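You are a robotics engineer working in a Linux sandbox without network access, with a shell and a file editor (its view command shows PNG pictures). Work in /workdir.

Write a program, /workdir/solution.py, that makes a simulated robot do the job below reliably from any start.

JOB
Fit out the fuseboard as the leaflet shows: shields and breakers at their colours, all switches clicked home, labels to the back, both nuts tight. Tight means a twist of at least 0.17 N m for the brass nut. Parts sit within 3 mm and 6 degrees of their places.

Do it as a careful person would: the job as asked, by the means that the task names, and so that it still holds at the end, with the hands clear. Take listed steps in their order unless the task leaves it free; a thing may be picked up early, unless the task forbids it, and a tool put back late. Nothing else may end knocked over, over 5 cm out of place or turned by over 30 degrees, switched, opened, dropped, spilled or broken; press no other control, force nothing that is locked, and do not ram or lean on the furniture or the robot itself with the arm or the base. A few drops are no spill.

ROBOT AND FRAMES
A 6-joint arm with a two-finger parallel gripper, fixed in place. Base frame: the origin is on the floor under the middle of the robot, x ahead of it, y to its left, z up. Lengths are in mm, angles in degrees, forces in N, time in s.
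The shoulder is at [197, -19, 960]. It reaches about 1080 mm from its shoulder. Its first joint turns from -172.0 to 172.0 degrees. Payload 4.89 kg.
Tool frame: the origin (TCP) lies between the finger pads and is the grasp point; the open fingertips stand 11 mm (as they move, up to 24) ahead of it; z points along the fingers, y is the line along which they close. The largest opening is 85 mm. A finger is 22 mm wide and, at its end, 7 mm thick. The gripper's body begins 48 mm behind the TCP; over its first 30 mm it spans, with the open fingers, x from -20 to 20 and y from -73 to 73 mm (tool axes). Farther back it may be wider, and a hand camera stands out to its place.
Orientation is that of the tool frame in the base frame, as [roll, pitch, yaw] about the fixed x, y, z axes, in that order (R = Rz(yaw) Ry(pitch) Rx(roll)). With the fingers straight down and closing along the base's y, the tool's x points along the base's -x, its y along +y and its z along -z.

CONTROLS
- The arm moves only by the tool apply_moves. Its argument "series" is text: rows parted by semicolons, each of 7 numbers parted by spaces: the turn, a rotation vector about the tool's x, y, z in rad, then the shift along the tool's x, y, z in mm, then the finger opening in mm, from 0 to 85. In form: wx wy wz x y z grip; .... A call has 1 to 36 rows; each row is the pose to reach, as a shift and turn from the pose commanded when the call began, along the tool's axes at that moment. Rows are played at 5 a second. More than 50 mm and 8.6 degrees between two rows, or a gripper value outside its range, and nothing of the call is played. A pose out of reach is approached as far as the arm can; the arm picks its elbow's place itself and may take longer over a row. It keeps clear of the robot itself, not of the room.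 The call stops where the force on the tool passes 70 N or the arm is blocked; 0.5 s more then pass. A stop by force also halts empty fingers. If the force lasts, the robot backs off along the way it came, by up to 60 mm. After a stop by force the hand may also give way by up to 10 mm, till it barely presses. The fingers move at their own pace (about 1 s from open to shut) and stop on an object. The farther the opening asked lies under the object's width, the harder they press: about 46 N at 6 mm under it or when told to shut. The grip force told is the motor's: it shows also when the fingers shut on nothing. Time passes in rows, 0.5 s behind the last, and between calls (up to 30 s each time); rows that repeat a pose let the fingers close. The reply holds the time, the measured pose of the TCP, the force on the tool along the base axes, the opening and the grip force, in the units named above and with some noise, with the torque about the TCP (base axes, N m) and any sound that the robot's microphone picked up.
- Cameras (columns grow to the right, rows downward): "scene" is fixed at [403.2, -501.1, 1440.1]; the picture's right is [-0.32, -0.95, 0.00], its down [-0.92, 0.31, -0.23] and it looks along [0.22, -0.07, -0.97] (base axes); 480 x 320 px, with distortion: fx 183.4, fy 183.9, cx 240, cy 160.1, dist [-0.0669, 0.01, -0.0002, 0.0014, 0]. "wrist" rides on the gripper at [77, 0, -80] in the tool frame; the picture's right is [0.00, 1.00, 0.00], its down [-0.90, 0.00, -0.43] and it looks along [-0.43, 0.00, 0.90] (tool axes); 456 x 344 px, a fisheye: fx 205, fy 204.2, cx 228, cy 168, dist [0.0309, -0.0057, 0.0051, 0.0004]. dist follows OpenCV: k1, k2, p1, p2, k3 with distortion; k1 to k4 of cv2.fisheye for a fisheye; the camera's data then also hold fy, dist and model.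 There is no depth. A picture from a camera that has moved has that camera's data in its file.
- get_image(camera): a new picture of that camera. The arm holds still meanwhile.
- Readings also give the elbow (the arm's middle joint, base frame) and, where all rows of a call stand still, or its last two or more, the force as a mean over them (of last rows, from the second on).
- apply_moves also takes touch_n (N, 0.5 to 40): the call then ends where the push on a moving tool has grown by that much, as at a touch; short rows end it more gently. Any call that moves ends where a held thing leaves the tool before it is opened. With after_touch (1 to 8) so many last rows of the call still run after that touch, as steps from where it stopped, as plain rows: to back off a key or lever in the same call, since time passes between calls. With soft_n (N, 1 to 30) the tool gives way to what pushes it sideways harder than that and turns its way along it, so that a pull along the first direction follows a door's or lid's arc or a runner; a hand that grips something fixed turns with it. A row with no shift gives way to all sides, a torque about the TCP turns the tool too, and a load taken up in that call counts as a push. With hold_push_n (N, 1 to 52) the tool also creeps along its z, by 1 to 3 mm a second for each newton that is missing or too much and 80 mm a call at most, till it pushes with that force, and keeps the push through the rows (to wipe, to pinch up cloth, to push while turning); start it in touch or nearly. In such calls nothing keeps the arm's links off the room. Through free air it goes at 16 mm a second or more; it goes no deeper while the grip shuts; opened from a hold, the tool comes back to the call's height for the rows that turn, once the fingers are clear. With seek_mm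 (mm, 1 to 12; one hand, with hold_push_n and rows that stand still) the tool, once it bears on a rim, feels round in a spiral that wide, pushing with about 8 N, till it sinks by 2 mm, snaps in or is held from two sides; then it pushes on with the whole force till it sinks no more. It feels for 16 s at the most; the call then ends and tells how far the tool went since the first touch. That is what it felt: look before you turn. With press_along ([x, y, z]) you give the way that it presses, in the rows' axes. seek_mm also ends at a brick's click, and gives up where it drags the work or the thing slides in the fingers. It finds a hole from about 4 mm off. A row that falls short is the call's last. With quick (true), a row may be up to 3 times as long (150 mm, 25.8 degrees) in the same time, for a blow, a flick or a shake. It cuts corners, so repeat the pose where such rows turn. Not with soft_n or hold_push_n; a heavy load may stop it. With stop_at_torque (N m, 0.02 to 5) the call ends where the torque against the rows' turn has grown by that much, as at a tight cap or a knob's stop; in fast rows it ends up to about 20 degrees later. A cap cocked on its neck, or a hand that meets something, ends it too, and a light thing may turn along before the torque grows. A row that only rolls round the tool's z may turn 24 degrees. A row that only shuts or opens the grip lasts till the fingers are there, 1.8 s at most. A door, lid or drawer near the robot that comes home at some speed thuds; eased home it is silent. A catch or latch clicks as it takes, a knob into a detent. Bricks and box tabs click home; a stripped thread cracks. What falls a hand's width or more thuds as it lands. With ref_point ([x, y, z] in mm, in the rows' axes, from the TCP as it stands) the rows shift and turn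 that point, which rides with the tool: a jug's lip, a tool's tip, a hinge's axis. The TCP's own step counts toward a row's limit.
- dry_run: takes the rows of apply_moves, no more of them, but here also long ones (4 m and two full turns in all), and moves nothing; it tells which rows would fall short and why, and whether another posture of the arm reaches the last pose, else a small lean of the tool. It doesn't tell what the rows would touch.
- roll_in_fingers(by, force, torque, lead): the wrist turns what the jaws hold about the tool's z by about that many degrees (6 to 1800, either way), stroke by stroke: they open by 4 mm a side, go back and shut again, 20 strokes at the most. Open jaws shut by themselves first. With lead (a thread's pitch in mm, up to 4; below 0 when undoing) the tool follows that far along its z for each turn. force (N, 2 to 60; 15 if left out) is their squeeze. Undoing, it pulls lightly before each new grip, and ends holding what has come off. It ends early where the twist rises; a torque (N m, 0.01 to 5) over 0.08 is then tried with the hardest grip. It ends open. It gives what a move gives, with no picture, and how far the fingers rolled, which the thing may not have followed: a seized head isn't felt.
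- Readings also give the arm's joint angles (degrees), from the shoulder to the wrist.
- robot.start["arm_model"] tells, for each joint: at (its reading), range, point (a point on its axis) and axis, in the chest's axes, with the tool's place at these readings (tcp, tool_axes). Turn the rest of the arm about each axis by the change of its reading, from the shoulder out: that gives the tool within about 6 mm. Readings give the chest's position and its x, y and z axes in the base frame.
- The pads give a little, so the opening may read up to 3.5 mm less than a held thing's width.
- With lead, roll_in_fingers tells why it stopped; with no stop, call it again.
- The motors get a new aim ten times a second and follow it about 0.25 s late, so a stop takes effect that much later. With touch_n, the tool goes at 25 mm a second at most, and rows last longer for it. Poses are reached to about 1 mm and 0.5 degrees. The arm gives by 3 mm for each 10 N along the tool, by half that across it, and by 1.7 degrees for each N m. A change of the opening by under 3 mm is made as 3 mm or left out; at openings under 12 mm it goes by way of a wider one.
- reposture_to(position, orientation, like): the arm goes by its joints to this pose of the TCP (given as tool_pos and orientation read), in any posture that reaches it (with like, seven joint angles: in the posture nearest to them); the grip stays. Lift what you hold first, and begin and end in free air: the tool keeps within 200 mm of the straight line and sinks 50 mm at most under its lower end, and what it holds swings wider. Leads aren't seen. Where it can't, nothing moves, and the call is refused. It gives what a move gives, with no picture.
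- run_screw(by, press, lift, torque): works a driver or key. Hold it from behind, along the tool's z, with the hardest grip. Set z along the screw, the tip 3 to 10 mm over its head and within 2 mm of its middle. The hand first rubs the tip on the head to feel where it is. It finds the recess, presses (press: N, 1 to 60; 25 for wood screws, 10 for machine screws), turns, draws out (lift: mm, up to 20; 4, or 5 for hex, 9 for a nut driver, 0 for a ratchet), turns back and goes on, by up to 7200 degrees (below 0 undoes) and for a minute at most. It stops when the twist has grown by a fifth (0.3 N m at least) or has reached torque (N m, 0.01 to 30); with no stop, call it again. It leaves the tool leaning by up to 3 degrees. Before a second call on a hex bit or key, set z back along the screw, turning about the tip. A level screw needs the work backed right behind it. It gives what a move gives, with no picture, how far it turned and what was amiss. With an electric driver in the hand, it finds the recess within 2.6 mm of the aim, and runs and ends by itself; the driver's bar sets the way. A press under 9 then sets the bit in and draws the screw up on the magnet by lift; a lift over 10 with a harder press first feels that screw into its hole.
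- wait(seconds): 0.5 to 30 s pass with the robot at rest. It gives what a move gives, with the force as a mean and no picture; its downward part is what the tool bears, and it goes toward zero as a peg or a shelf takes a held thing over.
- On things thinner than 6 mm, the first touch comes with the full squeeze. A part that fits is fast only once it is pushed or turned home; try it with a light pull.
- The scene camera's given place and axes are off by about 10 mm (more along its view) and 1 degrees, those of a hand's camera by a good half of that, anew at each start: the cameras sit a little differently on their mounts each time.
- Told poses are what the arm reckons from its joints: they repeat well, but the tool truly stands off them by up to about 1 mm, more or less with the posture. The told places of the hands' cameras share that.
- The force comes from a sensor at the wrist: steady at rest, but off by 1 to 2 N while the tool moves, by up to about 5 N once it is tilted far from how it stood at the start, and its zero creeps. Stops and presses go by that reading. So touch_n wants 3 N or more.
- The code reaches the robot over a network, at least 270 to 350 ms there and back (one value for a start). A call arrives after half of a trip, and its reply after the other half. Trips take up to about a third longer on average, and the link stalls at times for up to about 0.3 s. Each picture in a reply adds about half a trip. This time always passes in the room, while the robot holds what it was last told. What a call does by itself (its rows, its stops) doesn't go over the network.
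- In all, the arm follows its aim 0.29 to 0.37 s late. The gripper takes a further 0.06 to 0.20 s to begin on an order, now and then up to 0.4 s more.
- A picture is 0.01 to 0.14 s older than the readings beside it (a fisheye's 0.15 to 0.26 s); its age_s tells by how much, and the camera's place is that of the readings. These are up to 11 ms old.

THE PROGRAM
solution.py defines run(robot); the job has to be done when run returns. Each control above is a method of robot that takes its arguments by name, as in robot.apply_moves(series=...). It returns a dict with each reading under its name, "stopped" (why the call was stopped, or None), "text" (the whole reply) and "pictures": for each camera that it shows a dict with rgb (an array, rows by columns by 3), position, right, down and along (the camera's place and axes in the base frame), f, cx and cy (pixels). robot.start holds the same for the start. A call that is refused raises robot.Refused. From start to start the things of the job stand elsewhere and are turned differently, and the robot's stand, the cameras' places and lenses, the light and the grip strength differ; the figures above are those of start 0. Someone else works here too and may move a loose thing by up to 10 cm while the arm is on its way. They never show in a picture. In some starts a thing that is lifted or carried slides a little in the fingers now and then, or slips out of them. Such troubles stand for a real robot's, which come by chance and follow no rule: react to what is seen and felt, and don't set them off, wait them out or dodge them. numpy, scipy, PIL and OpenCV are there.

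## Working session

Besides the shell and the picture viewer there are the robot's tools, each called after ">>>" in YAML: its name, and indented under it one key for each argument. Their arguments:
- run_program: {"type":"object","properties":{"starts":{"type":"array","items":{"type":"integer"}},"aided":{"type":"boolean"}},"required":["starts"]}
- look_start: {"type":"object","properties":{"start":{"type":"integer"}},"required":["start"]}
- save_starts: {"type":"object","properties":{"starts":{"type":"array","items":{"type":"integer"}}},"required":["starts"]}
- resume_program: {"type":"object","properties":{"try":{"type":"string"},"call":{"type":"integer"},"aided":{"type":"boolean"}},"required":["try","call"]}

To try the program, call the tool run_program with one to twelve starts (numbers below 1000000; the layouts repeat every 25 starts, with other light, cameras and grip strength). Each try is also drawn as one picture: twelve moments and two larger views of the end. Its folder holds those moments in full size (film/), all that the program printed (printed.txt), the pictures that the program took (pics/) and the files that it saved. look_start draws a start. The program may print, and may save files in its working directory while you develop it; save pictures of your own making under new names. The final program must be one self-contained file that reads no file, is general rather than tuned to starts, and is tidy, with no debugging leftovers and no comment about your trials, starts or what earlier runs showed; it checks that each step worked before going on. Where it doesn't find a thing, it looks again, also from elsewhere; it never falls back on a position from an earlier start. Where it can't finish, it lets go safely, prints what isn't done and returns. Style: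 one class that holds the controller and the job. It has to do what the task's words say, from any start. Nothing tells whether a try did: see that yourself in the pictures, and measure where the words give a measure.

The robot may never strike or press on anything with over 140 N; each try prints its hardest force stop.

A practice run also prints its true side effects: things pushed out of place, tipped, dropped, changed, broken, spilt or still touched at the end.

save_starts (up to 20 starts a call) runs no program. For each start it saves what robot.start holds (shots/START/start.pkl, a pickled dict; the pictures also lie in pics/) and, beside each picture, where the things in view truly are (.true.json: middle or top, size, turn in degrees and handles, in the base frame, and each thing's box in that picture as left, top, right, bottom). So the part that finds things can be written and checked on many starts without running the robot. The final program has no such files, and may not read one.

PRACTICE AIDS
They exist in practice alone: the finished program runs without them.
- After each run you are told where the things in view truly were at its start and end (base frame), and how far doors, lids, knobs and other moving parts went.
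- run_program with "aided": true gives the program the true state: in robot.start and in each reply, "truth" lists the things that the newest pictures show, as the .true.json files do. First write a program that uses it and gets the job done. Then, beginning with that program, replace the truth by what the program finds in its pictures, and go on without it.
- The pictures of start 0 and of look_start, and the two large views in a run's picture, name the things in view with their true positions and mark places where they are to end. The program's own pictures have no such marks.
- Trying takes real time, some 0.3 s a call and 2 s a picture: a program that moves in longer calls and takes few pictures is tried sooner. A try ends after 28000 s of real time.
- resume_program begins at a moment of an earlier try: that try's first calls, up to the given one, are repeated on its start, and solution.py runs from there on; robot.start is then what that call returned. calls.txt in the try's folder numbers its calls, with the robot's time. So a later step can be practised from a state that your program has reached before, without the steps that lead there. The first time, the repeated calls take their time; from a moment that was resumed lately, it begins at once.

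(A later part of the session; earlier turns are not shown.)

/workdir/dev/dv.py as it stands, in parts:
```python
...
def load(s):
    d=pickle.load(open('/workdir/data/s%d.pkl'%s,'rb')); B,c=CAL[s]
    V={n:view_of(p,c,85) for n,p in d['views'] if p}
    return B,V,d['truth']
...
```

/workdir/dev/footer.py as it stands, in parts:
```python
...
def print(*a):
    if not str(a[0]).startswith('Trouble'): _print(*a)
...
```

>>> run_program:
  starts: [101,102,103,106,109,113,115,116,119,120]

```text
start 101: the program ran to its end; ended at 1789 s after 688 calls; force stops 0; side effects: none; picture: runs/034_start101/film.png
truly, at the start (base frame, mm): green shield middle [594.0, -171.0, 753.0], turned -141.0 degrees; red shield middle [477.0, -314.0, 758.0], turned 31.0 degrees; yellow shield middle [466.0, -193.0, 758.0], turned -135.0 degrees; blue shield middle [510.0, -93.0, 756.0], turned -158.0 degrees; orange shield middle [531.0, -233.0, 758.0], turned -173.0 degrees; white shield middle [423.0, -235.0, 758.0], turned -135.0 degrees; cover frame middle [270.0, -400.0, 757.0], turned -135.0 degrees; green-labelled breaker middle [165.0, -699.0, 787.0], turned -135.0 degrees; red-labelled breaker middle [78.0, -515.0, 763.0], turned -19.0 degrees; yellow-labelled breaker middle [122.0, -741.0, 787.0], turned -135.0 degrees; blue-labelled breaker middle [14.0, -574.0, 763.0], turned -60.0 degrees; orange-labelled breaker middle [80.0, -614.0, 787.0], turned -135.0 degrees; white-labelled breaker middle [207.0, -657.0, 787.0], turned -135.0 degrees; main switch block middle [701.0, -278.0, 767.0], turned 45.0 degrees; brass nut middle [552.0, -374.0, 761.0], turned 31.0 degrees; brass nut middle [645.0, -419.0, 752.0], turned 40.0 degrees
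truly, at the end (base frame, mm): white shield middle [347.0, -551.0, 793.0], turned -134.0 degrees; cover frame middle [383.0, -514.0, 806.0], turned -135.0 degrees; green-labelled breaker middle [453.0, -444.0, 811.0], turned -135.0 degrees; red-labelled breaker middle [431.0, -466.0, 811.0], turned -135.0 degrees; yellow-labelled breaker middle [410.0, -487.0, 811.0], turned -134.0 degrees; blue-labelled breaker middle [389.0, -508.0, 811.0], turned -136.0 degrees; orange-labelled breaker middle [368.0, -529.0, 811.0], turned -135.0 degrees; white-labelled breaker middle [347.0, -551.0, 811.0], turned -135.0 degrees; main switch block middle [318.0, -580.0, 808.0], turned -135.0 degrees; brass nut middle [488.0, -409.0, 823.0], turned 1.0 degrees; brass nut middle [279.0, -619.0, 823.0], turned -41.0 degrees; spare fuseboard middle [375.0, -505.0, 787.0], turned -135.0 degrees; grey work board middle [333.0, -463.0, 758.0], turned -135.0 degrees; leaflet middle [546.0, -676.0, 874.0], turned -134.0 degrees
Trouble: a shield slipped out of the fingers
Trouble: a shield slipped out of the fingers
Trouble: a nut slipped out of the fingers
The fuseboard is fitted out.

start 102: the program ran to its end; ended at 1270 s after 455 calls; force stops 0; side effects: none; picture: runs/034_start102/film.png
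truly, at the start (base frame, mm): green shield middle [646.0, -319.0, 758.0], turned -156.0 degrees; red shield middle [526.0, -408.0, 758.0], turned -135.0 degrees; yellow shield middle [467.0, -269.0, 758.0], turned 116.0 degrees; blue shield middle [549.0, -249.0, 758.0], turned 11.0 degrees; orange shield middle [568.0, -366.0, 758.0], turned -135.0 degrees; white shield middle [410.0, -320.0, 758.0], turned -124.0 degrees; cover frame middle [305.0, -506.0, 757.0], turned -135.0 degrees; green-labelled breaker middle [200.0, -805.0, 787.0], turned -135.0 degrees; red-labelled breaker middle [201.0, -705.0, 786.0], turned -109.0 degrees; yellow-labelled breaker middle [157.0, -847.0, 787.0], turned -135.0 degrees; blue-labelled breaker middle [73.0, -763.0, 787.0], turned -135.0 degrees; orange-labelled breaker middle [32.0, -684.0, 763.0], turned -7.0 degrees; white-labelled breaker middle [242.0, -763.0, 787.0], turned -135.0 degrees; main switch block middle [701.0, -474.0, 770.0], turned -46.0 degrees; brass nut middle [627.0, -440.0, 761.0], turned -21.0 degrees; brass nut middle [600.0, -498.0, 761.0], turned -165.0 degrees
truly, at the end (base frame, mm): cover frame middle [419.0, -620.0, 806.0], turned -135.0 degrees; green-labelled breaker middle [489.0, -551.0, 811.0], turned -135.0 degrees; red-labelled breaker middle [467.0, -572.0, 811.0], turned -134.0 degrees; yellow-labelled breaker middle [446.0, -593.0, 811.0], turned -136.0 degrees; blue-labelled breaker middle [425.0, -615.0, 811.0], turned -135.0 degrees; orange-labelled breaker middle [404.0, -636.0, 811.0], turned -135.0 degrees; white-labelled breaker middle [382.0, -657.0, 811.0], turned -135.0 degrees; main switch block middle [353.0, -686.0, 808.0], turned -135.0 degrees; brass nut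 middle [314.0, -725.0, 823.0], turned -66.0 degrees; brass nut middle [524.0, -516.0, 823.0], turned 178.0 degrees; spare fuseboard middle [411.0, -612.0, 787.0], turned -135.0 degrees; grey work board middle [369.0, -569.0, 758.0], turned -135.0 degrees; leaflet middle [545.0, -799.0, 873.0], turned -134.0 degrees
The fuseboard is fitted out.

start 103: the program ran to its end; ended at 1451 s after 526 calls; force stops 0; side effects: none; picture: runs/034_start103/film.png
truly, at the start (base frame, mm): green shield middle [666.0, -295.0, 758.0], turned 166.0 degrees; red shield middle [561.0, -373.0, 758.0], turned -135.0 degrees; yellow shield middle [558.0, -279.0, 758.0], turned 104.0 degrees; blue shield middle [545.0, -194.0, 758.0], turned 34.0 degrees; orange shield middle [604.0, -330.0, 758.0], turned -135.0 degrees; white shield middle [487.0, -248.0, 758.0], turned 123.0 degrees; cover frame middle [341.0, -471.0, 757.0], turned -135.0 degrees; green-labelled breaker middle [235.0, -770.0, 787.0], turned -135.0 degrees; red-labelled breaker middle [216.0, -651.0, 787.0], turned -77.0 degrees; yellow-labelled breaker middle [180.0, -817.0, 787.0], turned 126.0 degrees; blue-labelled breaker middle [46.0, -698.0, 763.0], turned -82.0 degrees; orange-labelled breaker middle [95.0, -616.0, 763.0], turned 147.0 degrees; white-labelled breaker middle [278.0, -727.0, 787.0], turned -135.0 degrees; main switch block middle [754.0, -333.0, 768.0], turned 45.0 degrees; brass nut middle [632.0, -415.0, 761.0], turned -135.0 degrees; brass nut middle [692.0, -430.0, 761.0], turned -99.0 degrees
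truly, at the end (base frame, mm): cover frame middle [454.0, -585.0, 806.0], turned -135.0 degrees; green-labelled breaker middle [524.0, -516.0, 811.0], turned -135.0 degrees; red-labelled breaker middle [503.0, -537.0, 811.0], turned -134.0 degrees; yellow-labelled breaker middle [481.0, -558.0, 811.0], turned -135.0 degrees; blue-labelled breaker middle [460.0, -580.0, 811.0], turned -135.0 degrees; orange-labelled breaker middle [439.0, -601.0, 811.0], turned -136.0 degrees; white-labelled breaker middle [418.0, -622.0, 811.0], turned -134.0 degrees; main switch block middle [389.0, -651.0, 808.0], turned -135.0 degrees; brass nut middle [559.0, -481.0, 823.0], turned -155.0 degrees; brass nut middle [350.0, -690.0, 823.0], turned -143.0 degrees; spare fuseboard middle [446.0, -577.0, 787.0], turned -135.0 degrees; grey work board middle [404.0, -534.0, 758.0], turned -135.0 degrees; leaflet middle [601.0, -752.0, 873.0], turned -134.0 degrees
The fuseboard is fitted out.

start 106: the program ran to its end; ended at 1522 s after 538 calls; force stops 0; side effects: none; picture: runs/034_start106/film.png
truly, at the start (base frame, mm): green shield middle [540.0, -323.0, 758.0], turned -135.0 degrees; red shield middle [455.0, -408.0, 758.0], turned -135.0 degrees; yellow shield middle [421.0, -283.0, 758.0], turned -136.0 degrees; blue shield middle [478.0, -204.0, 757.0], turned -66.0 degrees; orange shield middle [498.0, -366.0, 758.0], turned -135.0 degrees; white shield middle [375.0, -341.0, 758.0], turned -97.0 degrees; cover frame middle [234.0, -506.0, 757.0], turned -135.0 degrees; green-labelled breaker middle [129.0, -805.0, 787.0], turned -135.0 degrees; red-labelled breaker middle [41.0, -619.0, 763.0], turned -25.0 degrees; yellow-labelled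 breaker middle [87.0, -847.0, 787.0], turned -135.0 degrees; blue-labelled breaker middle [-40.0, -681.0, 763.0], turned 150.0 degrees; orange-labelled breaker middle [64.0, -750.0, 787.0], turned 20.0 degrees; white-labelled breaker middle [172.0, -763.0, 787.0], turned -135.0 degrees; main switch block middle [676.0, -425.0, 770.0], turned -4.0 degrees; brass nut middle [591.0, -491.0, 761.0], turned 108.0 degrees; brass nut middle [655.0, -480.0, 752.0], turned 51.0 degrees
truly, at the end (base frame, mm): cover frame middle [348.0, -620.0, 806.0], turned -135.0 degrees; green-labelled breaker middle [417.0, -551.0, 811.0], turned -135.0 degrees; red-labelled breaker middle [396.0, -572.0, 811.0], turned -135.0 degrees; yellow-labelled breaker middle [375.0, -594.0, 811.0], turned -135.0 degrees; blue-labelled breaker middle [354.0, -615.0, 811.0], turned -135.0 degrees; orange-labelled breaker middle [332.0, -636.0, 811.0], turned -136.0 degrees; white-labelled breaker middle [311.0, -657.0, 811.0], turned -135.0 degrees; main switch block middle [282.0, -686.0, 808.0], turned -135.0 degrees; brass nut middle [453.0, -516.0, 823.0], turned 86.0 degrees; brass nut middle [243.0, -725.0, 823.0], turned 29.0 degrees; spare fuseboard middle [340.0, -612.0, 787.0], turned -135.0 degrees; grey work board middle [298.0, -569.0, 758.0], turned -135.0 degrees; leaflet middle [494.0, -780.0, 873.0], turned -132.0 degrees
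The fuseboard is fitted out.

start 109: the program ran to its end; ended at 1376 s after 503 calls; force stops 0; side effects: none; picture: runs/034_start109/film.png
truly, at the start (base frame, mm): green shield middle [541.0, -258.0, 753.0], turned -145.0 degrees; red shield middle [384.0, -337.0, 758.0], turned -38.0 degrees; yellow shield middle [395.0, -263.0, 758.0], turned -135.0 degrees; blue shield middle [431.0, -177.0, 758.0], turned -1.0 degrees; orange shield middle [471.0, -298.0, 758.0], turned 16.0 degrees; white shield middle [326.0, -299.0, 758.0], turned -107.0 degrees; cover frame middle [199.0, -471.0, 757.0], turned -135.0 degrees; green-labelled breaker middle [94.0, -770.0, 787.0], turned -135.0 degrees; red-labelled breaker middle [-18.0, -618.0, 763.0], turned -88.0 degrees; yellow-labelled breaker middle [51.0, -812.0, 787.0], turned -135.0 degrees; blue-labelled breaker middle [-33.0, -727.0, 787.0], turned -135.0 degrees; orange-labelled breaker middle [9.0, -685.0, 787.0], turned -135.0 degrees; white-labelled breaker middle [136.0, -727.0, 787.0], turned -135.0 degrees; main switch block middle [617.0, -403.0, 772.0], turned -45.0 degrees; brass nut middle [499.0, -385.0, 761.0], turned 160.0 degrees; brass nut middle [486.0, -466.0, 761.0], turned -105.0 degrees
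truly, at the end (base frame, mm): cover frame middle [313.0, -585.0, 806.0], turned -135.0 degrees; green-labelled breaker middle [382.0, -516.0, 811.0], turned -135.0 degrees; red-labelled breaker middle [361.0, -537.0, 811.0], turned -135.0 degrees; yellow-labelled breaker middle [340.0, -558.0, 811.0], turned -135.0 degrees; blue-labelled breaker middle [318.0, -579.0, 811.0], turned -135.0 degrees; orange-labelled breaker middle [297.0, -600.0, 811.0], turned -135.0 degrees; white-labelled breaker middle [276.0, -622.0, 811.0], turned -135.0 degrees; main switch block middle [247.0, -651.0, 808.0], turned -135.0 degrees; brass nut middle [208.0, -689.0, 823.0], turned 117.0 degrees; brass nut middle [418.0, -480.0, 823.0], turned -122.0 degrees; spare fuseboard middle [304.0, -576.0, 787.0], turned -135.0 degrees; grey work board middle [262.0, -534.0, 758.0], turned -135.0 degrees; leaflet middle [492.0, -718.0, 873.0], turned -133.0 degrees
The fuseboard is fitted out.

start 113: the program ran to its end; ended at 1532 s after 530 calls; force stops 0; side effects: none; picture: runs/034_start113/film.png
truly, at the start (base frame, mm): green shield middle [611.0, -323.0, 758.0], turned -135.0 degrees; red shield middle [526.0, -408.0, 758.0], turned -135.0 degrees; yellow shield middle [501.0, -299.0, 758.0], turned -135.0 degrees; blue shield middle [578.0, -257.0, 758.0], turned -21.0 degrees; orange shield middle [568.0, -366.0, 758.0], turned -135.0 degrees; white shield middle [459.0, -341.0, 758.0], turned -135.0 degrees; cover frame middle [305.0, -506.0, 757.0], turned -135.0 degrees; green-labelled breaker middle [200.0, -805.0, 787.0], turned -135.0 degrees; red-labelled breaker middle [143.0, -617.0, 765.0], turned 162.0 degrees; yellow-labelled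 breaker middle [157.0, -847.0, 787.0], turned -135.0 degrees; blue-labelled breaker middle [73.0, -763.0, 787.0], turned -135.0 degrees; orange-labelled breaker middle [54.0, -674.0, 763.0], turned -46.0 degrees; white-labelled breaker middle [242.0, -763.0, 787.0], turned -135.0 degrees; main switch block middle [656.0, -471.0, 770.0], turned -77.0 degrees; brass nut middle [564.0, -461.0, 761.0], turned -112.0 degrees; brass nut middle [609.0, -507.0, 761.0], turned -109.0 degrees
truly, at the end (base frame, mm): cover frame middle [419.0, -621.0, 806.0], turned -135.0 degrees; green-labelled breaker middle [488.0, -551.0, 811.0], turned -135.0 degrees; red-labelled breaker middle [467.0, -572.0, 811.0], turned -135.0 degrees; yellow-labelled breaker middle [446.0, -593.0, 811.0], turned -134.0 degrees; blue-labelled breaker middle [425.0, -614.0, 811.0], turned -134.0 degrees; orange-labelled breaker middle [404.0, -636.0, 811.0], turned -135.0 degrees; white-labelled breaker middle [382.0, -657.0, 811.0], turned -135.0 degrees; main switch block middle [354.0, -686.0, 808.0], turned -134.0 degrees; brass nut middle [523.0, -515.0, 823.0], turned -132.0 degrees; brass nut middle [315.0, -725.0, 823.0], turned -154.0 degrees; spare fuseboard middle [411.0, -612.0, 787.0], turned -135.0 degrees; grey work board middle [369.0, -570.0, 758.0], turned -135.0 degrees; leaflet middle [561.0, -783.0, 873.0], turned -133.0 degrees
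The fuseboard is fitted out.

start 115: the program ran to its end; ended at 1385 s after 485 calls; force stops 0; side effects: none; picture: runs/034_start115/film.png
truly, at the start (base frame, mm): green shield middle [656.0, -325.0, 758.0], turned -50.0 degrees; red shield middle [526.0, -408.0, 758.0], turned -135.0 degrees; yellow shield middle [499.0, -263.0, 758.0], turned -157.0 degrees; blue shield middle [563.0, -214.0, 755.0], turned 25.0 degrees; orange shield middle [587.0, -362.0, 758.0], turned 94.0 degrees; white shield middle [444.0, -291.0, 758.0], turned 66.0 degrees; cover frame middle [305.0, -506.0, 757.0], turned -135.0 degrees; green-labelled breaker middle [200.0, -805.0, 787.0], turned -135.0 degrees; red-labelled breaker middle [167.0, -691.0, 787.0], turned -138.0 degrees; yellow-labelled breaker middle [157.0, -847.0, 787.0], turned -135.0 degrees; blue-labelled breaker middle [73.0, -763.0, 787.0], turned -135.0 degrees; orange-labelled breaker middle [76.0, -637.0, 763.0], turned -41.0 degrees; white-labelled breaker middle [242.0, -763.0, 787.0], turned -135.0 degrees; main switch block middle [733.0, -378.0, 767.0], turned 45.0 degrees; brass nut middle [597.0, -451.0, 761.0], turned -135.0 degrees; brass nut middle [658.0, -467.0, 761.0], turned -39.0 degrees
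truly, at the end (base frame, mm): cover frame middle [419.0, -621.0, 806.0], turned -135.0 degrees; green-labelled breaker middle [489.0, -551.0, 811.0], turned -135.0 degrees; red-labelled breaker middle [467.0, -573.0, 811.0], turned -135.0 degrees; yellow-labelled breaker middle [446.0, -594.0, 811.0], turned -135.0 degrees; blue-labelled breaker middle [425.0, -615.0, 811.0], turned -135.0 degrees; orange-labelled breaker middle [404.0, -636.0, 811.0], turned -135.0 degrees; white-labelled breaker middle [383.0, -657.0, 811.0], turned -135.0 degrees; main switch block middle [354.0, -686.0, 808.0], turned -135.0 degrees; brass nut middle [524.0, -516.0, 823.0], turned -172.0 degrees; spare fuseboard middle [411.0, -612.0, 787.0], turned -135.0 degrees; grey work board middle [369.0, -569.0, 758.0], turned -135.0 degrees; leaflet middle [597.0, -751.0, 873.0], turned -132.0 degrees
The fuseboard is fitted out.

start 116: the program ran to its end; ended at 1800 s after 670 calls; force stops 0; side effects: none; picture: runs/034_start116/film.png
truly, at the start (base frame, mm): green shield middle [717.0, -233.0, 757.0], turned 93.0 degrees; red shield middle [597.0, -338.0, 758.0], turned -135.0 degrees; yellow shield middle [572.0, -228.0, 758.0], turned -135.0 degrees; blue shield middle [640.0, -156.0, 757.0], turned 118.0 degrees; orange shield middle [646.0, -308.0, 758.0], turned -124.0 degrees; white shield middle [518.0, -274.0, 758.0], turned 50.0 degrees; cover frame middle [392.0, -430.0, 757.0], turned 50.0 degrees; green-labelled breaker middle [271.0, -734.0, 787.0], turned -135.0 degrees; red-labelled breaker middle [228.0, -607.0, 787.0], turned -135.0 degrees; yellow-labelled breaker middle [228.0, -777.0, 787.0], turned -135.0 degrees;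 blue-labelled breaker middle [176.0, -739.0, 763.0], turned -75.0 degrees; orange-labelled breaker middle [112.0, -595.0, 763.0], turned 123.0 degrees; white-labelled breaker middle [313.0, -692.0, 787.0], turned -135.0 degrees; main switch block middle [827.0, -332.0, 767.0], turned 45.0 degrees; brass nut middle [663.0, -409.0, 761.0], turned 104.0 degrees; brass nut middle [686.0, -472.0, 761.0], turned 14.0 degrees
truly, at the end (base frame, mm): cover frame middle [489.0, -549.0, 806.0], turned 45.0 degrees; green-labelled breaker middle [559.0, -480.0, 811.0], turned -135.0 degrees; red-labelled breaker middle [538.0, -501.0, 811.0], turned -135.0 degrees; yellow-labelled breaker middle [517.0, -523.0, 811.0], turned -135.0 degrees; blue-labelled breaker middle [495.0, -544.0, 811.0], turned -136.0 degrees; orange-labelled breaker middle [474.0, -565.0, 811.0], turned -135.0 degrees; white-labelled breaker middle [453.0, -586.0, 811.0], turned -135.0 degrees; main switch block middle [423.0, -615.0, 808.0], turned -135.0 degrees; brass nut middle [595.0, -445.0, 823.0], turned 88.0 degrees; brass nut middle [384.0, -654.0, 823.0], turned -47.0 degrees; spare fuseboard middle [481.0, -541.0, 787.0], turned -135.0 degrees; grey work board middle [439.0, -499.0, 758.0], turned -135.0 degrees; leaflet middle [669.0, -682.0, 873.0], turned -135.0 degrees
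Trouble: a shield slipped out of the fingers
Trouble: a breaker slipped out of the fingers
Trouble: a breaker slipped out of the fingers
The fuseboard is fitted out.

start 119: the program ran to its end; ended at 1360 s after 471 calls; force stops 0; side effects: none; picture: runs/034_start119/film.png
truly, at the start (base frame, mm): green shield middle [595.0, -334.0, 758.0], turned -23.0 degrees; red shield middle [490.0, -444.0, 758.0], turned -135.0 degrees; yellow shield middle [466.0, -334.0, 758.0], turned -135.0 degrees; blue shield middle [538.0, -281.0, 758.0], turned -149.0 degrees; orange shield middle [554.0, -417.0, 758.0], turned -175.0 degrees; white shield middle [423.0, -376.0, 758.0], turned -135.0 degrees; cover frame middle [270.0, -541.0, 757.0], turned -135.0 degrees; green-labelled breaker middle [165.0, -840.0, 787.0], turned -135.0 degrees; red-labelled breaker middle [122.0, -713.0, 787.0], turned -135.0 degrees; yellow-labelled breaker middle [122.0, -883.0, 787.0], turned -135.0 degrees; blue-labelled breaker middle [37.0, -798.0, 787.0], turned -135.0 degrees; orange-labelled breaker middle [26.0, -690.0, 763.0], turned -37.0 degrees; white-labelled breaker middle [207.0, -798.0, 787.0], turned -135.0 degrees; main switch block middle [706.0, -456.0, 770.0], turned -14.0 degrees; brass nut middle [572.0, -539.0, 761.0], turned 131.0 degrees; brass nut middle [668.0, -511.0, 761.0], turned 15.0 degrees
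truly, at the end (base frame, mm): cover frame middle [384.0, -655.0, 806.0], turned -135.0 degrees; green-labelled breaker middle [453.0, -587.0, 811.0], turned -135.0 degrees; red-labelled breaker middle [432.0, -608.0, 811.0], turned -135.0 degrees; yellow-labelled breaker middle [411.0, -629.0, 811.0], turned -135.0 degrees; blue-labelled breaker middle [389.0, -650.0, 811.0], turned -135.0 degrees; orange-labelled breaker middle [368.0, -671.0, 811.0], turned -135.0 degrees; white-labelled breaker middle [347.0, -693.0, 811.0], turned -134.0 degrees; main switch block middle [318.0, -722.0, 808.0], turned -135.0 degrees; brass nut middle [489.0, -551.0, 823.0], turned 117.0 degrees; brass nut middle [279.0, -760.0, 823.0], turned -38.0 degrees; spare fuseboard middle [375.0, -647.0, 787.0], turned -135.0 degrees; grey work board middle [333.0, -605.0, 758.0], turned -135.0 degrees; leaflet middle [561.0, -797.0, 874.0], turned -133.0 degrees
The fuseboard is fitted out.

start 120: the program ran to its end; ended at 1411 s after 498 calls; force stops 0; side effects: none; picture: runs/034_start120/film.png
truly, at the start (base frame, mm): green shield middle [720.0, -236.0, 757.0], turned -57.0 degrees; red shield middle [597.0, -338.0, 758.0], turned -135.0 degrees; yellow shield middle [572.0, -228.0, 758.0], turned -135.0 degrees; blue shield middle [634.0, -134.0, 754.0], turned -21.0 degrees; orange shield middle [663.0, -302.0, 758.0], turned 67.0 degrees; white shield middle [529.0, -270.0, 758.0], turned -135.0 degrees; cover frame middle [376.0, -435.0, 757.0], turned -135.0 degrees; green-labelled breaker middle [271.0, -734.0, 787.0], turned -135.0 degrees; red-labelled breaker middle [265.0, -647.0, 786.0], turned 27.0 degrees; yellow-labelled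 breaker middle [228.0, -777.0, 787.0], turned -135.0 degrees; blue-labelled breaker middle [143.0, -692.0, 787.0], turned -135.0 degrees; orange-labelled breaker middle [186.0, -649.0, 787.0], turned -135.0 degrees; white-labelled breaker middle [313.0, -692.0, 787.0], turned -135.0 degrees; main switch block middle [794.0, -379.0, 770.0], turned -40.0 degrees; brass nut middle [667.0, -380.0, 761.0], turned -135.0 degrees; brass nut middle [710.0, -422.0, 761.0], turned -135.0 degrees
truly, at the end (base frame, mm): cover frame middle [490.0, -550.0, 806.0], turned -135.0 degrees; green-labelled breaker middle [559.0, -480.0, 811.0], turned -135.0 degrees; red-labelled breaker middle [538.0, -502.0, 811.0], turned -135.0 degrees; yellow-labelled breaker middle [517.0, -523.0, 811.0], turned -135.0 degrees; blue-labelled breaker middle [496.0, -544.0, 811.0], turned -135.0 degrees; orange-labelled breaker middle [474.0, -565.0, 811.0], turned -135.0 degrees; white-labelled breaker middle [453.0, -586.0, 811.0], turned -135.0 degrees; main switch block middle [424.0, -615.0, 808.0], turned -135.0 degrees; brass nut middle [595.0, -445.0, 823.0], turned -153.0 degrees; brass nut middle [385.0, -654.0, 823.0], turned 177.0 degrees; spare fuseboard middle [482.0, -541.0, 787.0], turned -135.0 degrees; grey work board middle [439.0, -499.0, 758.0], turned -135.0 degrees; leaflet middle [652.0, -711.0, 874.0], turned -134.0 degrees
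Trouble: a shield seems to have moved
Trouble: a shield is not where it was
The fuseboard is fitted out.
```

```bash
cd /workdir; ls runs/034_start115 runs/034_start115/film; ls runs/034_start115/pics | tail -4; tail -22 runs/034_start115/calls.txt | cut -c1-200; cmp solution.py dev/prog.py && echo same; for s in 101 102 103 106 109 113 115 116 119 120; do echo $s $(grep -c roll_in runs/034_start$s/calls.txt); done
```

```text
runs/034_start115:
calls.txt
film
film.png
pics
printed.txt
solution.py

runs/034_start115/film:
00_0s.png
01_40s.png
02_81s.png
03_148s.png
04_209s.png
05_290s.png
06_450s.png
07_619s.png
08_810s.png
09_946s.png
10_1176s.png
11_1385s.png
539_wrist.json
539_wrist.png
541_wrist.json
541_wrist.png
464 1175.7 s apply_moves
465 1180.2 s apply_moves
466 1180.6 s get_image
467 1182.3 s apply_moves
468 1185.4 s apply_moves
469 1189.9 s apply_moves
470 1255.9 s roll_in_fingers
471 1320.6 s roll_in_fingers
472 1357.2 s roll_in_fingers
473 1359.2 s apply_moves
474 1360.8 s apply_moves
475 1363.2 s apply_moves
476 1363.5 s get_image
477 1366.6 s apply_moves
478 1366.9 s get_image
479 1371.7 s apply_moves
480 1372.1 s get_image
481 1375.1 s apply_moves
482 1375.5 s get_image
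483 1378.5 s apply_moves
484 1379.1 s get_image
485 1385.1 s apply_moves
same
101 6
102 6
103 6
106 6
109 6
113 6
115 6
116 6
119 6
120 6
```

View /workdir/runs/034_start115/film.png

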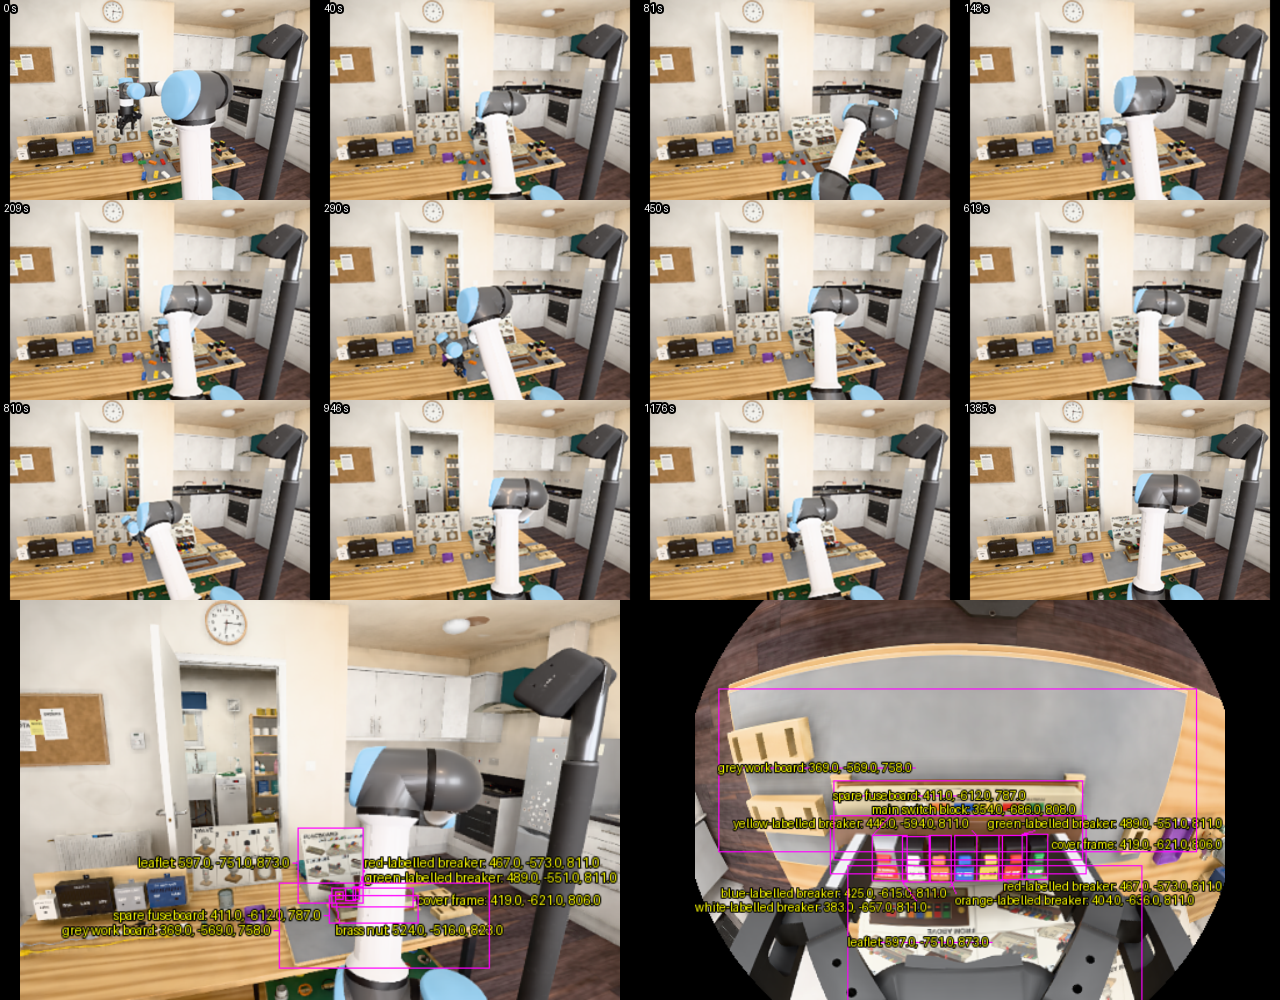

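```bash
cd /workdir/dev; cat ../runs/034_start115/pics/541_wrist.json | head -c 700; echo; cat > t_tmp.py <<'E'
import glob,json,cv2,numpy as np
rows=[]
for s in (101,102,103,106,109,113,115,116,119,120):
    fs=sorted(glob.glob('../runs/034_start%d/pics/*_wrist.json'%s)); J=[json.load(open(f)) for f in fs]
    key=[k for k in J[0] if 'pos' in k][0]; P=np.array([j[key] for j in J])
    audits=[i for i in range(1,len(P)-1) if np.linalg.norm(P[i]-P[-2])<6 and np.linalg.norm(P[i+1]-P[-1])<6]
    print(s,len(fs),audits)
    rows.append([(s,fs[i]) for i in audits])
import pickle; pickle.dump(rows,open('/tmp/aud.pkl','wb'))
def tile(s,f):
    im=cv2.imread(f.replace('.json','.png'))[::-1,::-1][60:160,55:400]; im=cv2.resize(np.ascontiguousarray(im),None,fx=1.3,fy=1.3,interpolation=cv2.INTER_CUBIC)
    cv2.putText(im,'%d %s'%(s,f.split('/')[-1][:3]),(3,14),0,.5,(0,255,0),2); return im
T=[tile(*x) for r in rows for x in r]
while len(T)%4: T.append(0*T[0])
cv2.imwrite('o.png',np.vstack([np.hstack(T[i:i+4]) for i in range(0,len(T),4)]))
E
python t_tmp.py
```

```text
{"position": [306.1, -662.8, 971.2], "right": [0.7055, 0.7087, 0.0009], "down": [0.6388, -0.6365, 0.4321], "along": [0.3068, -0.3043, -0.9018], "f": 205.0, "cx": 228.0, "cy": 168.0, "fy": 204.2, "dist": [0.0309, -0.0057, 0.0051, 0.0004], "model": "fisheye", "age_s": 0.21}
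101 209 [58, 100, 170, 198, 207]
102 139 [63, 116, 137]
103 156 [63, 133, 154]
106 159 [63, 128, 157]
109 152 [68, 129, 150]
113 155 [67, 132, 153]
115 147 [69, 124, 145]
116 206 [56, 83, 94, 105, 183, 204]
119 143 [63, 120, 141]
120 153 [73, 130, 151]
```

View /workdir/dev/o.png

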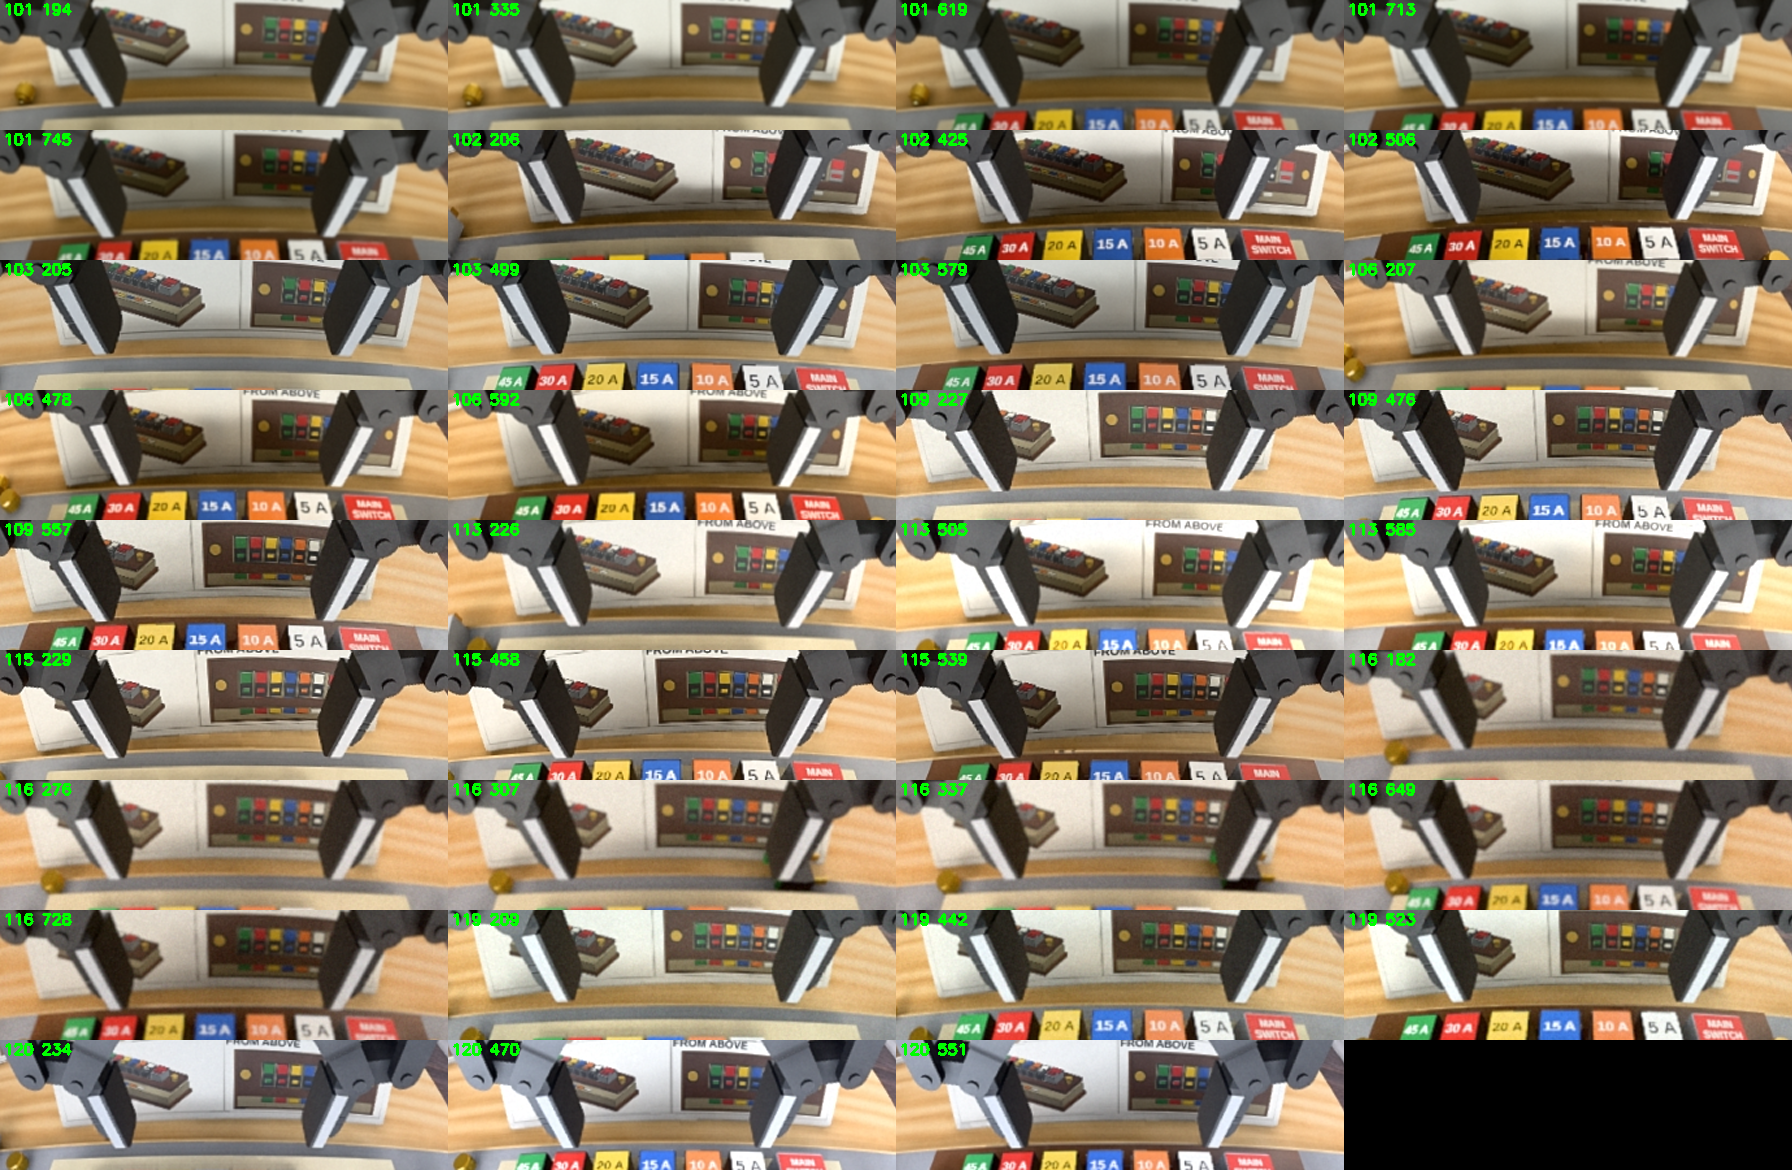

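```bash
cd /workdir/dev; cat > t_tmp.py <<'E'
import pickle,cv2,numpy as np
rows=pickle.load(open('/tmp/aud.pkl','rb'))
def tile(s,f):
    im=cv2.imread(f.replace('.json','.png'))[::-1,::-1][125:275,40:416]; im=cv2.resize(np.ascontiguousarray(im),None,fx=1.25,fy=1.25,interpolation=cv2.INTER_CUBIC)
    cv2.putText(im,'%d'%s,(3,14),0,.5,(0,255,0),2); return im
T=[tile(*x) for r in rows for x in (r[1 if r[0][0] in (101,116) else 0],r[-1])]
cv2.imwrite('o.png',np.vstack([np.hstack(T[i:i+4]) for i in range(0,len(T),4)]))
E
python t_tmp.py
```

```text
(no output)
```

View /workdir/dev/o.png

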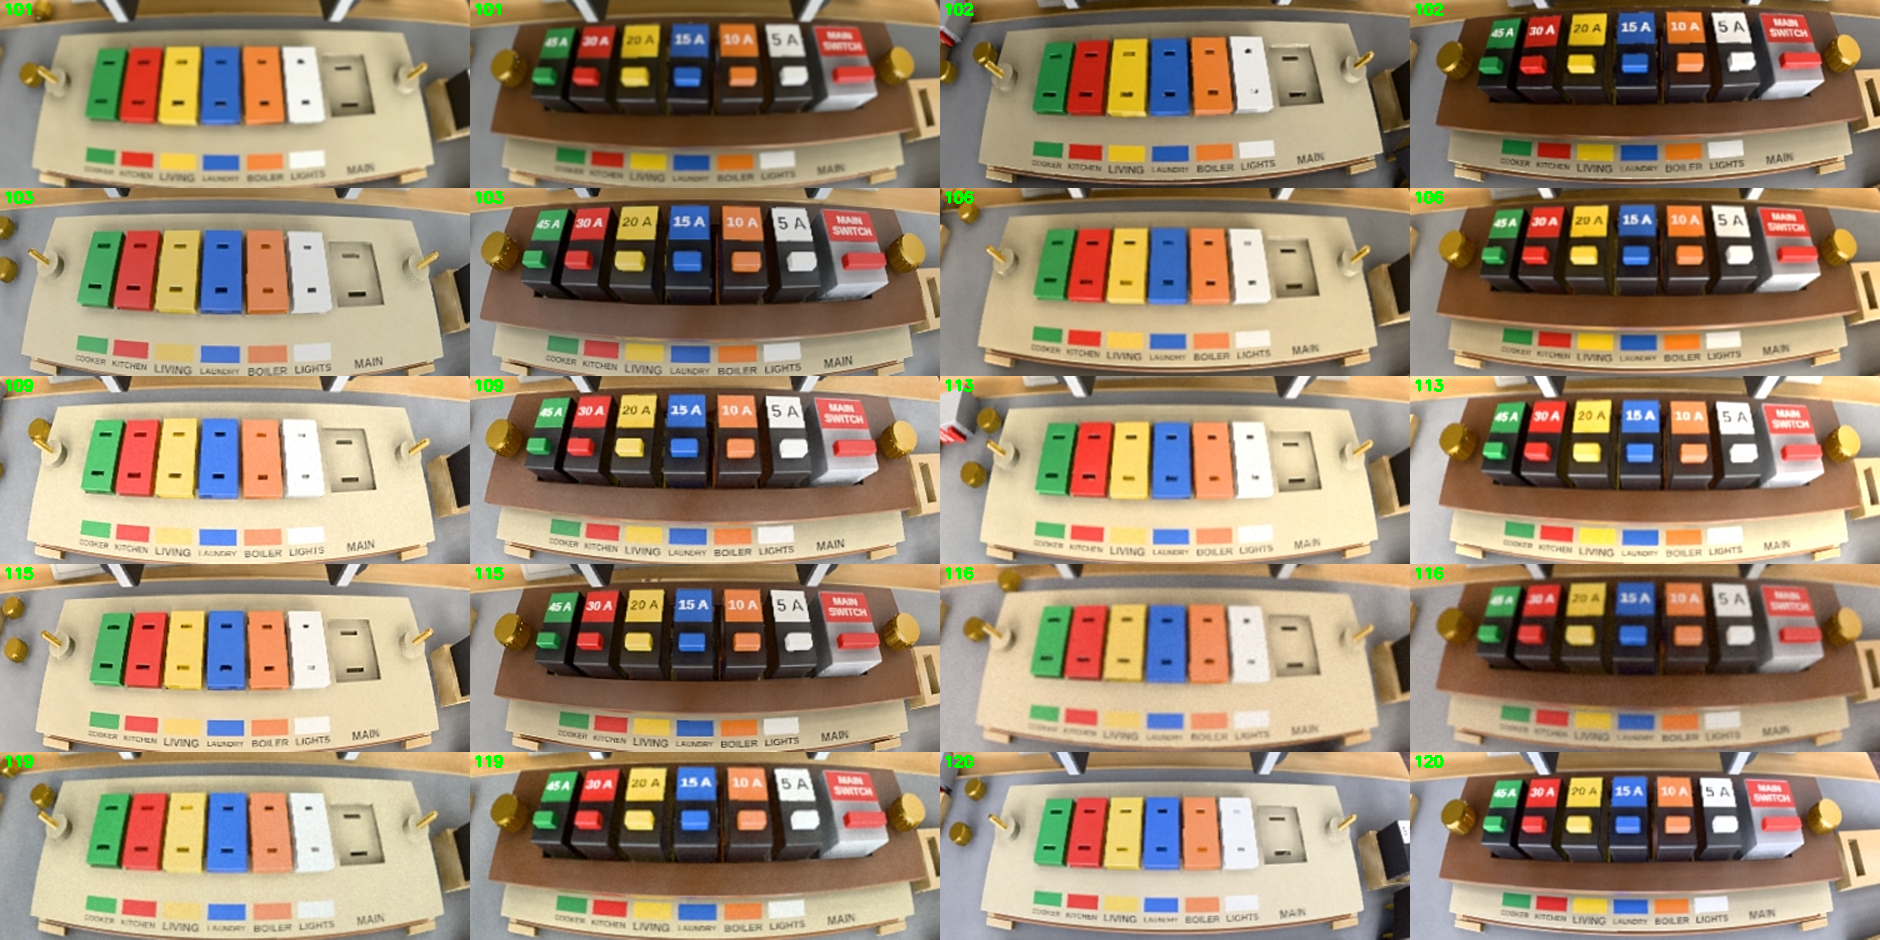

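```bash
cd /workdir; cmp solution.py runs/034_start115/solution.py && echo identical; grep -n -i "truth\|pickle\|open(\|imwrite\|debug\|trial\|inject\|start [0-9]" solution.py; grep -n "print(\|^class \|^import\|^from" solution.py; grep -n "#" solution.py | cut -c1-130; cat runs/034_start*/printed.txt | sort | uniq -c
```

```text
identical
10:import itertools
11:from functools import partial
12:from types import SimpleNamespace as Record
14:import cv2
15:import numpy as np
16:from numpy.linalg import inv, norm
17:from scipy.ndimage import gaussian_filter1d
18:from scipy.optimize import least_squares, linear_sum_assignment
19:from scipy.spatial.transform import Rotation
1428:class Trouble(Exception):
1463:class FuseboardJob:
2045:            print(f'Trouble: {trouble}')
2092:        print('Not done: ' + ', '.join(undone) if undone else 'The fuseboard is fitted out.')
21:# ------------------------------------------------------------------------------------------ poses
98:# -------------------------------------------------------------------------------------------- arm
146:# The half sizes of upright boxes round those points. The forearm needs most room under its end.
184:# ----------------------------------------------------------------------------------------- shapes
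397:# --------------------------------------------------------------------------------------- pictures
467:# ------------------------------------------------------------------------------- fitting by edges
547:# ------------------------------------------------------------------------------- finding the board
604:# ------------------------------------------------------------------------------- finding the parts
610:# Each look of a material: what lies behind it, then hue, saturation and brightness against the mat
611:# as lowest value, highest value and the softness of those limits.
631:DIRECTIONS = {}  # For each lens, the direction through each pixel.
1025:# --------------------------------------------------------------------------------------- planning
1027:# What the hand has to keep out of besides the job's things: the table top, the neighbours on the
1028:# bench to the left of the tray and behind it, and the leaflet that leans behind the board.
1411:# -------------------------------------------------------------------------------------------- job
1423:# How far above its seat a part stands when it begins to go in.
1475:    # ------------------------------------------------------------------------------------- moving
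1548:    # ------------------------------------------------------------------------------------- seeing
1740:    # ----------------------------------------------------------------------------------- handling
1978:    # -------------------------------------------------------------------------------------- the job
     10 The fuseboard is fitted out.
      2 Trouble: a breaker slipped out of the fingers
      1 Trouble: a nut slipped out of the fingers
      1 Trouble: a shield is not where it was
      1 Trouble: a shield seems to have moved
      3 Trouble: a shield slipped out of the fingers
```

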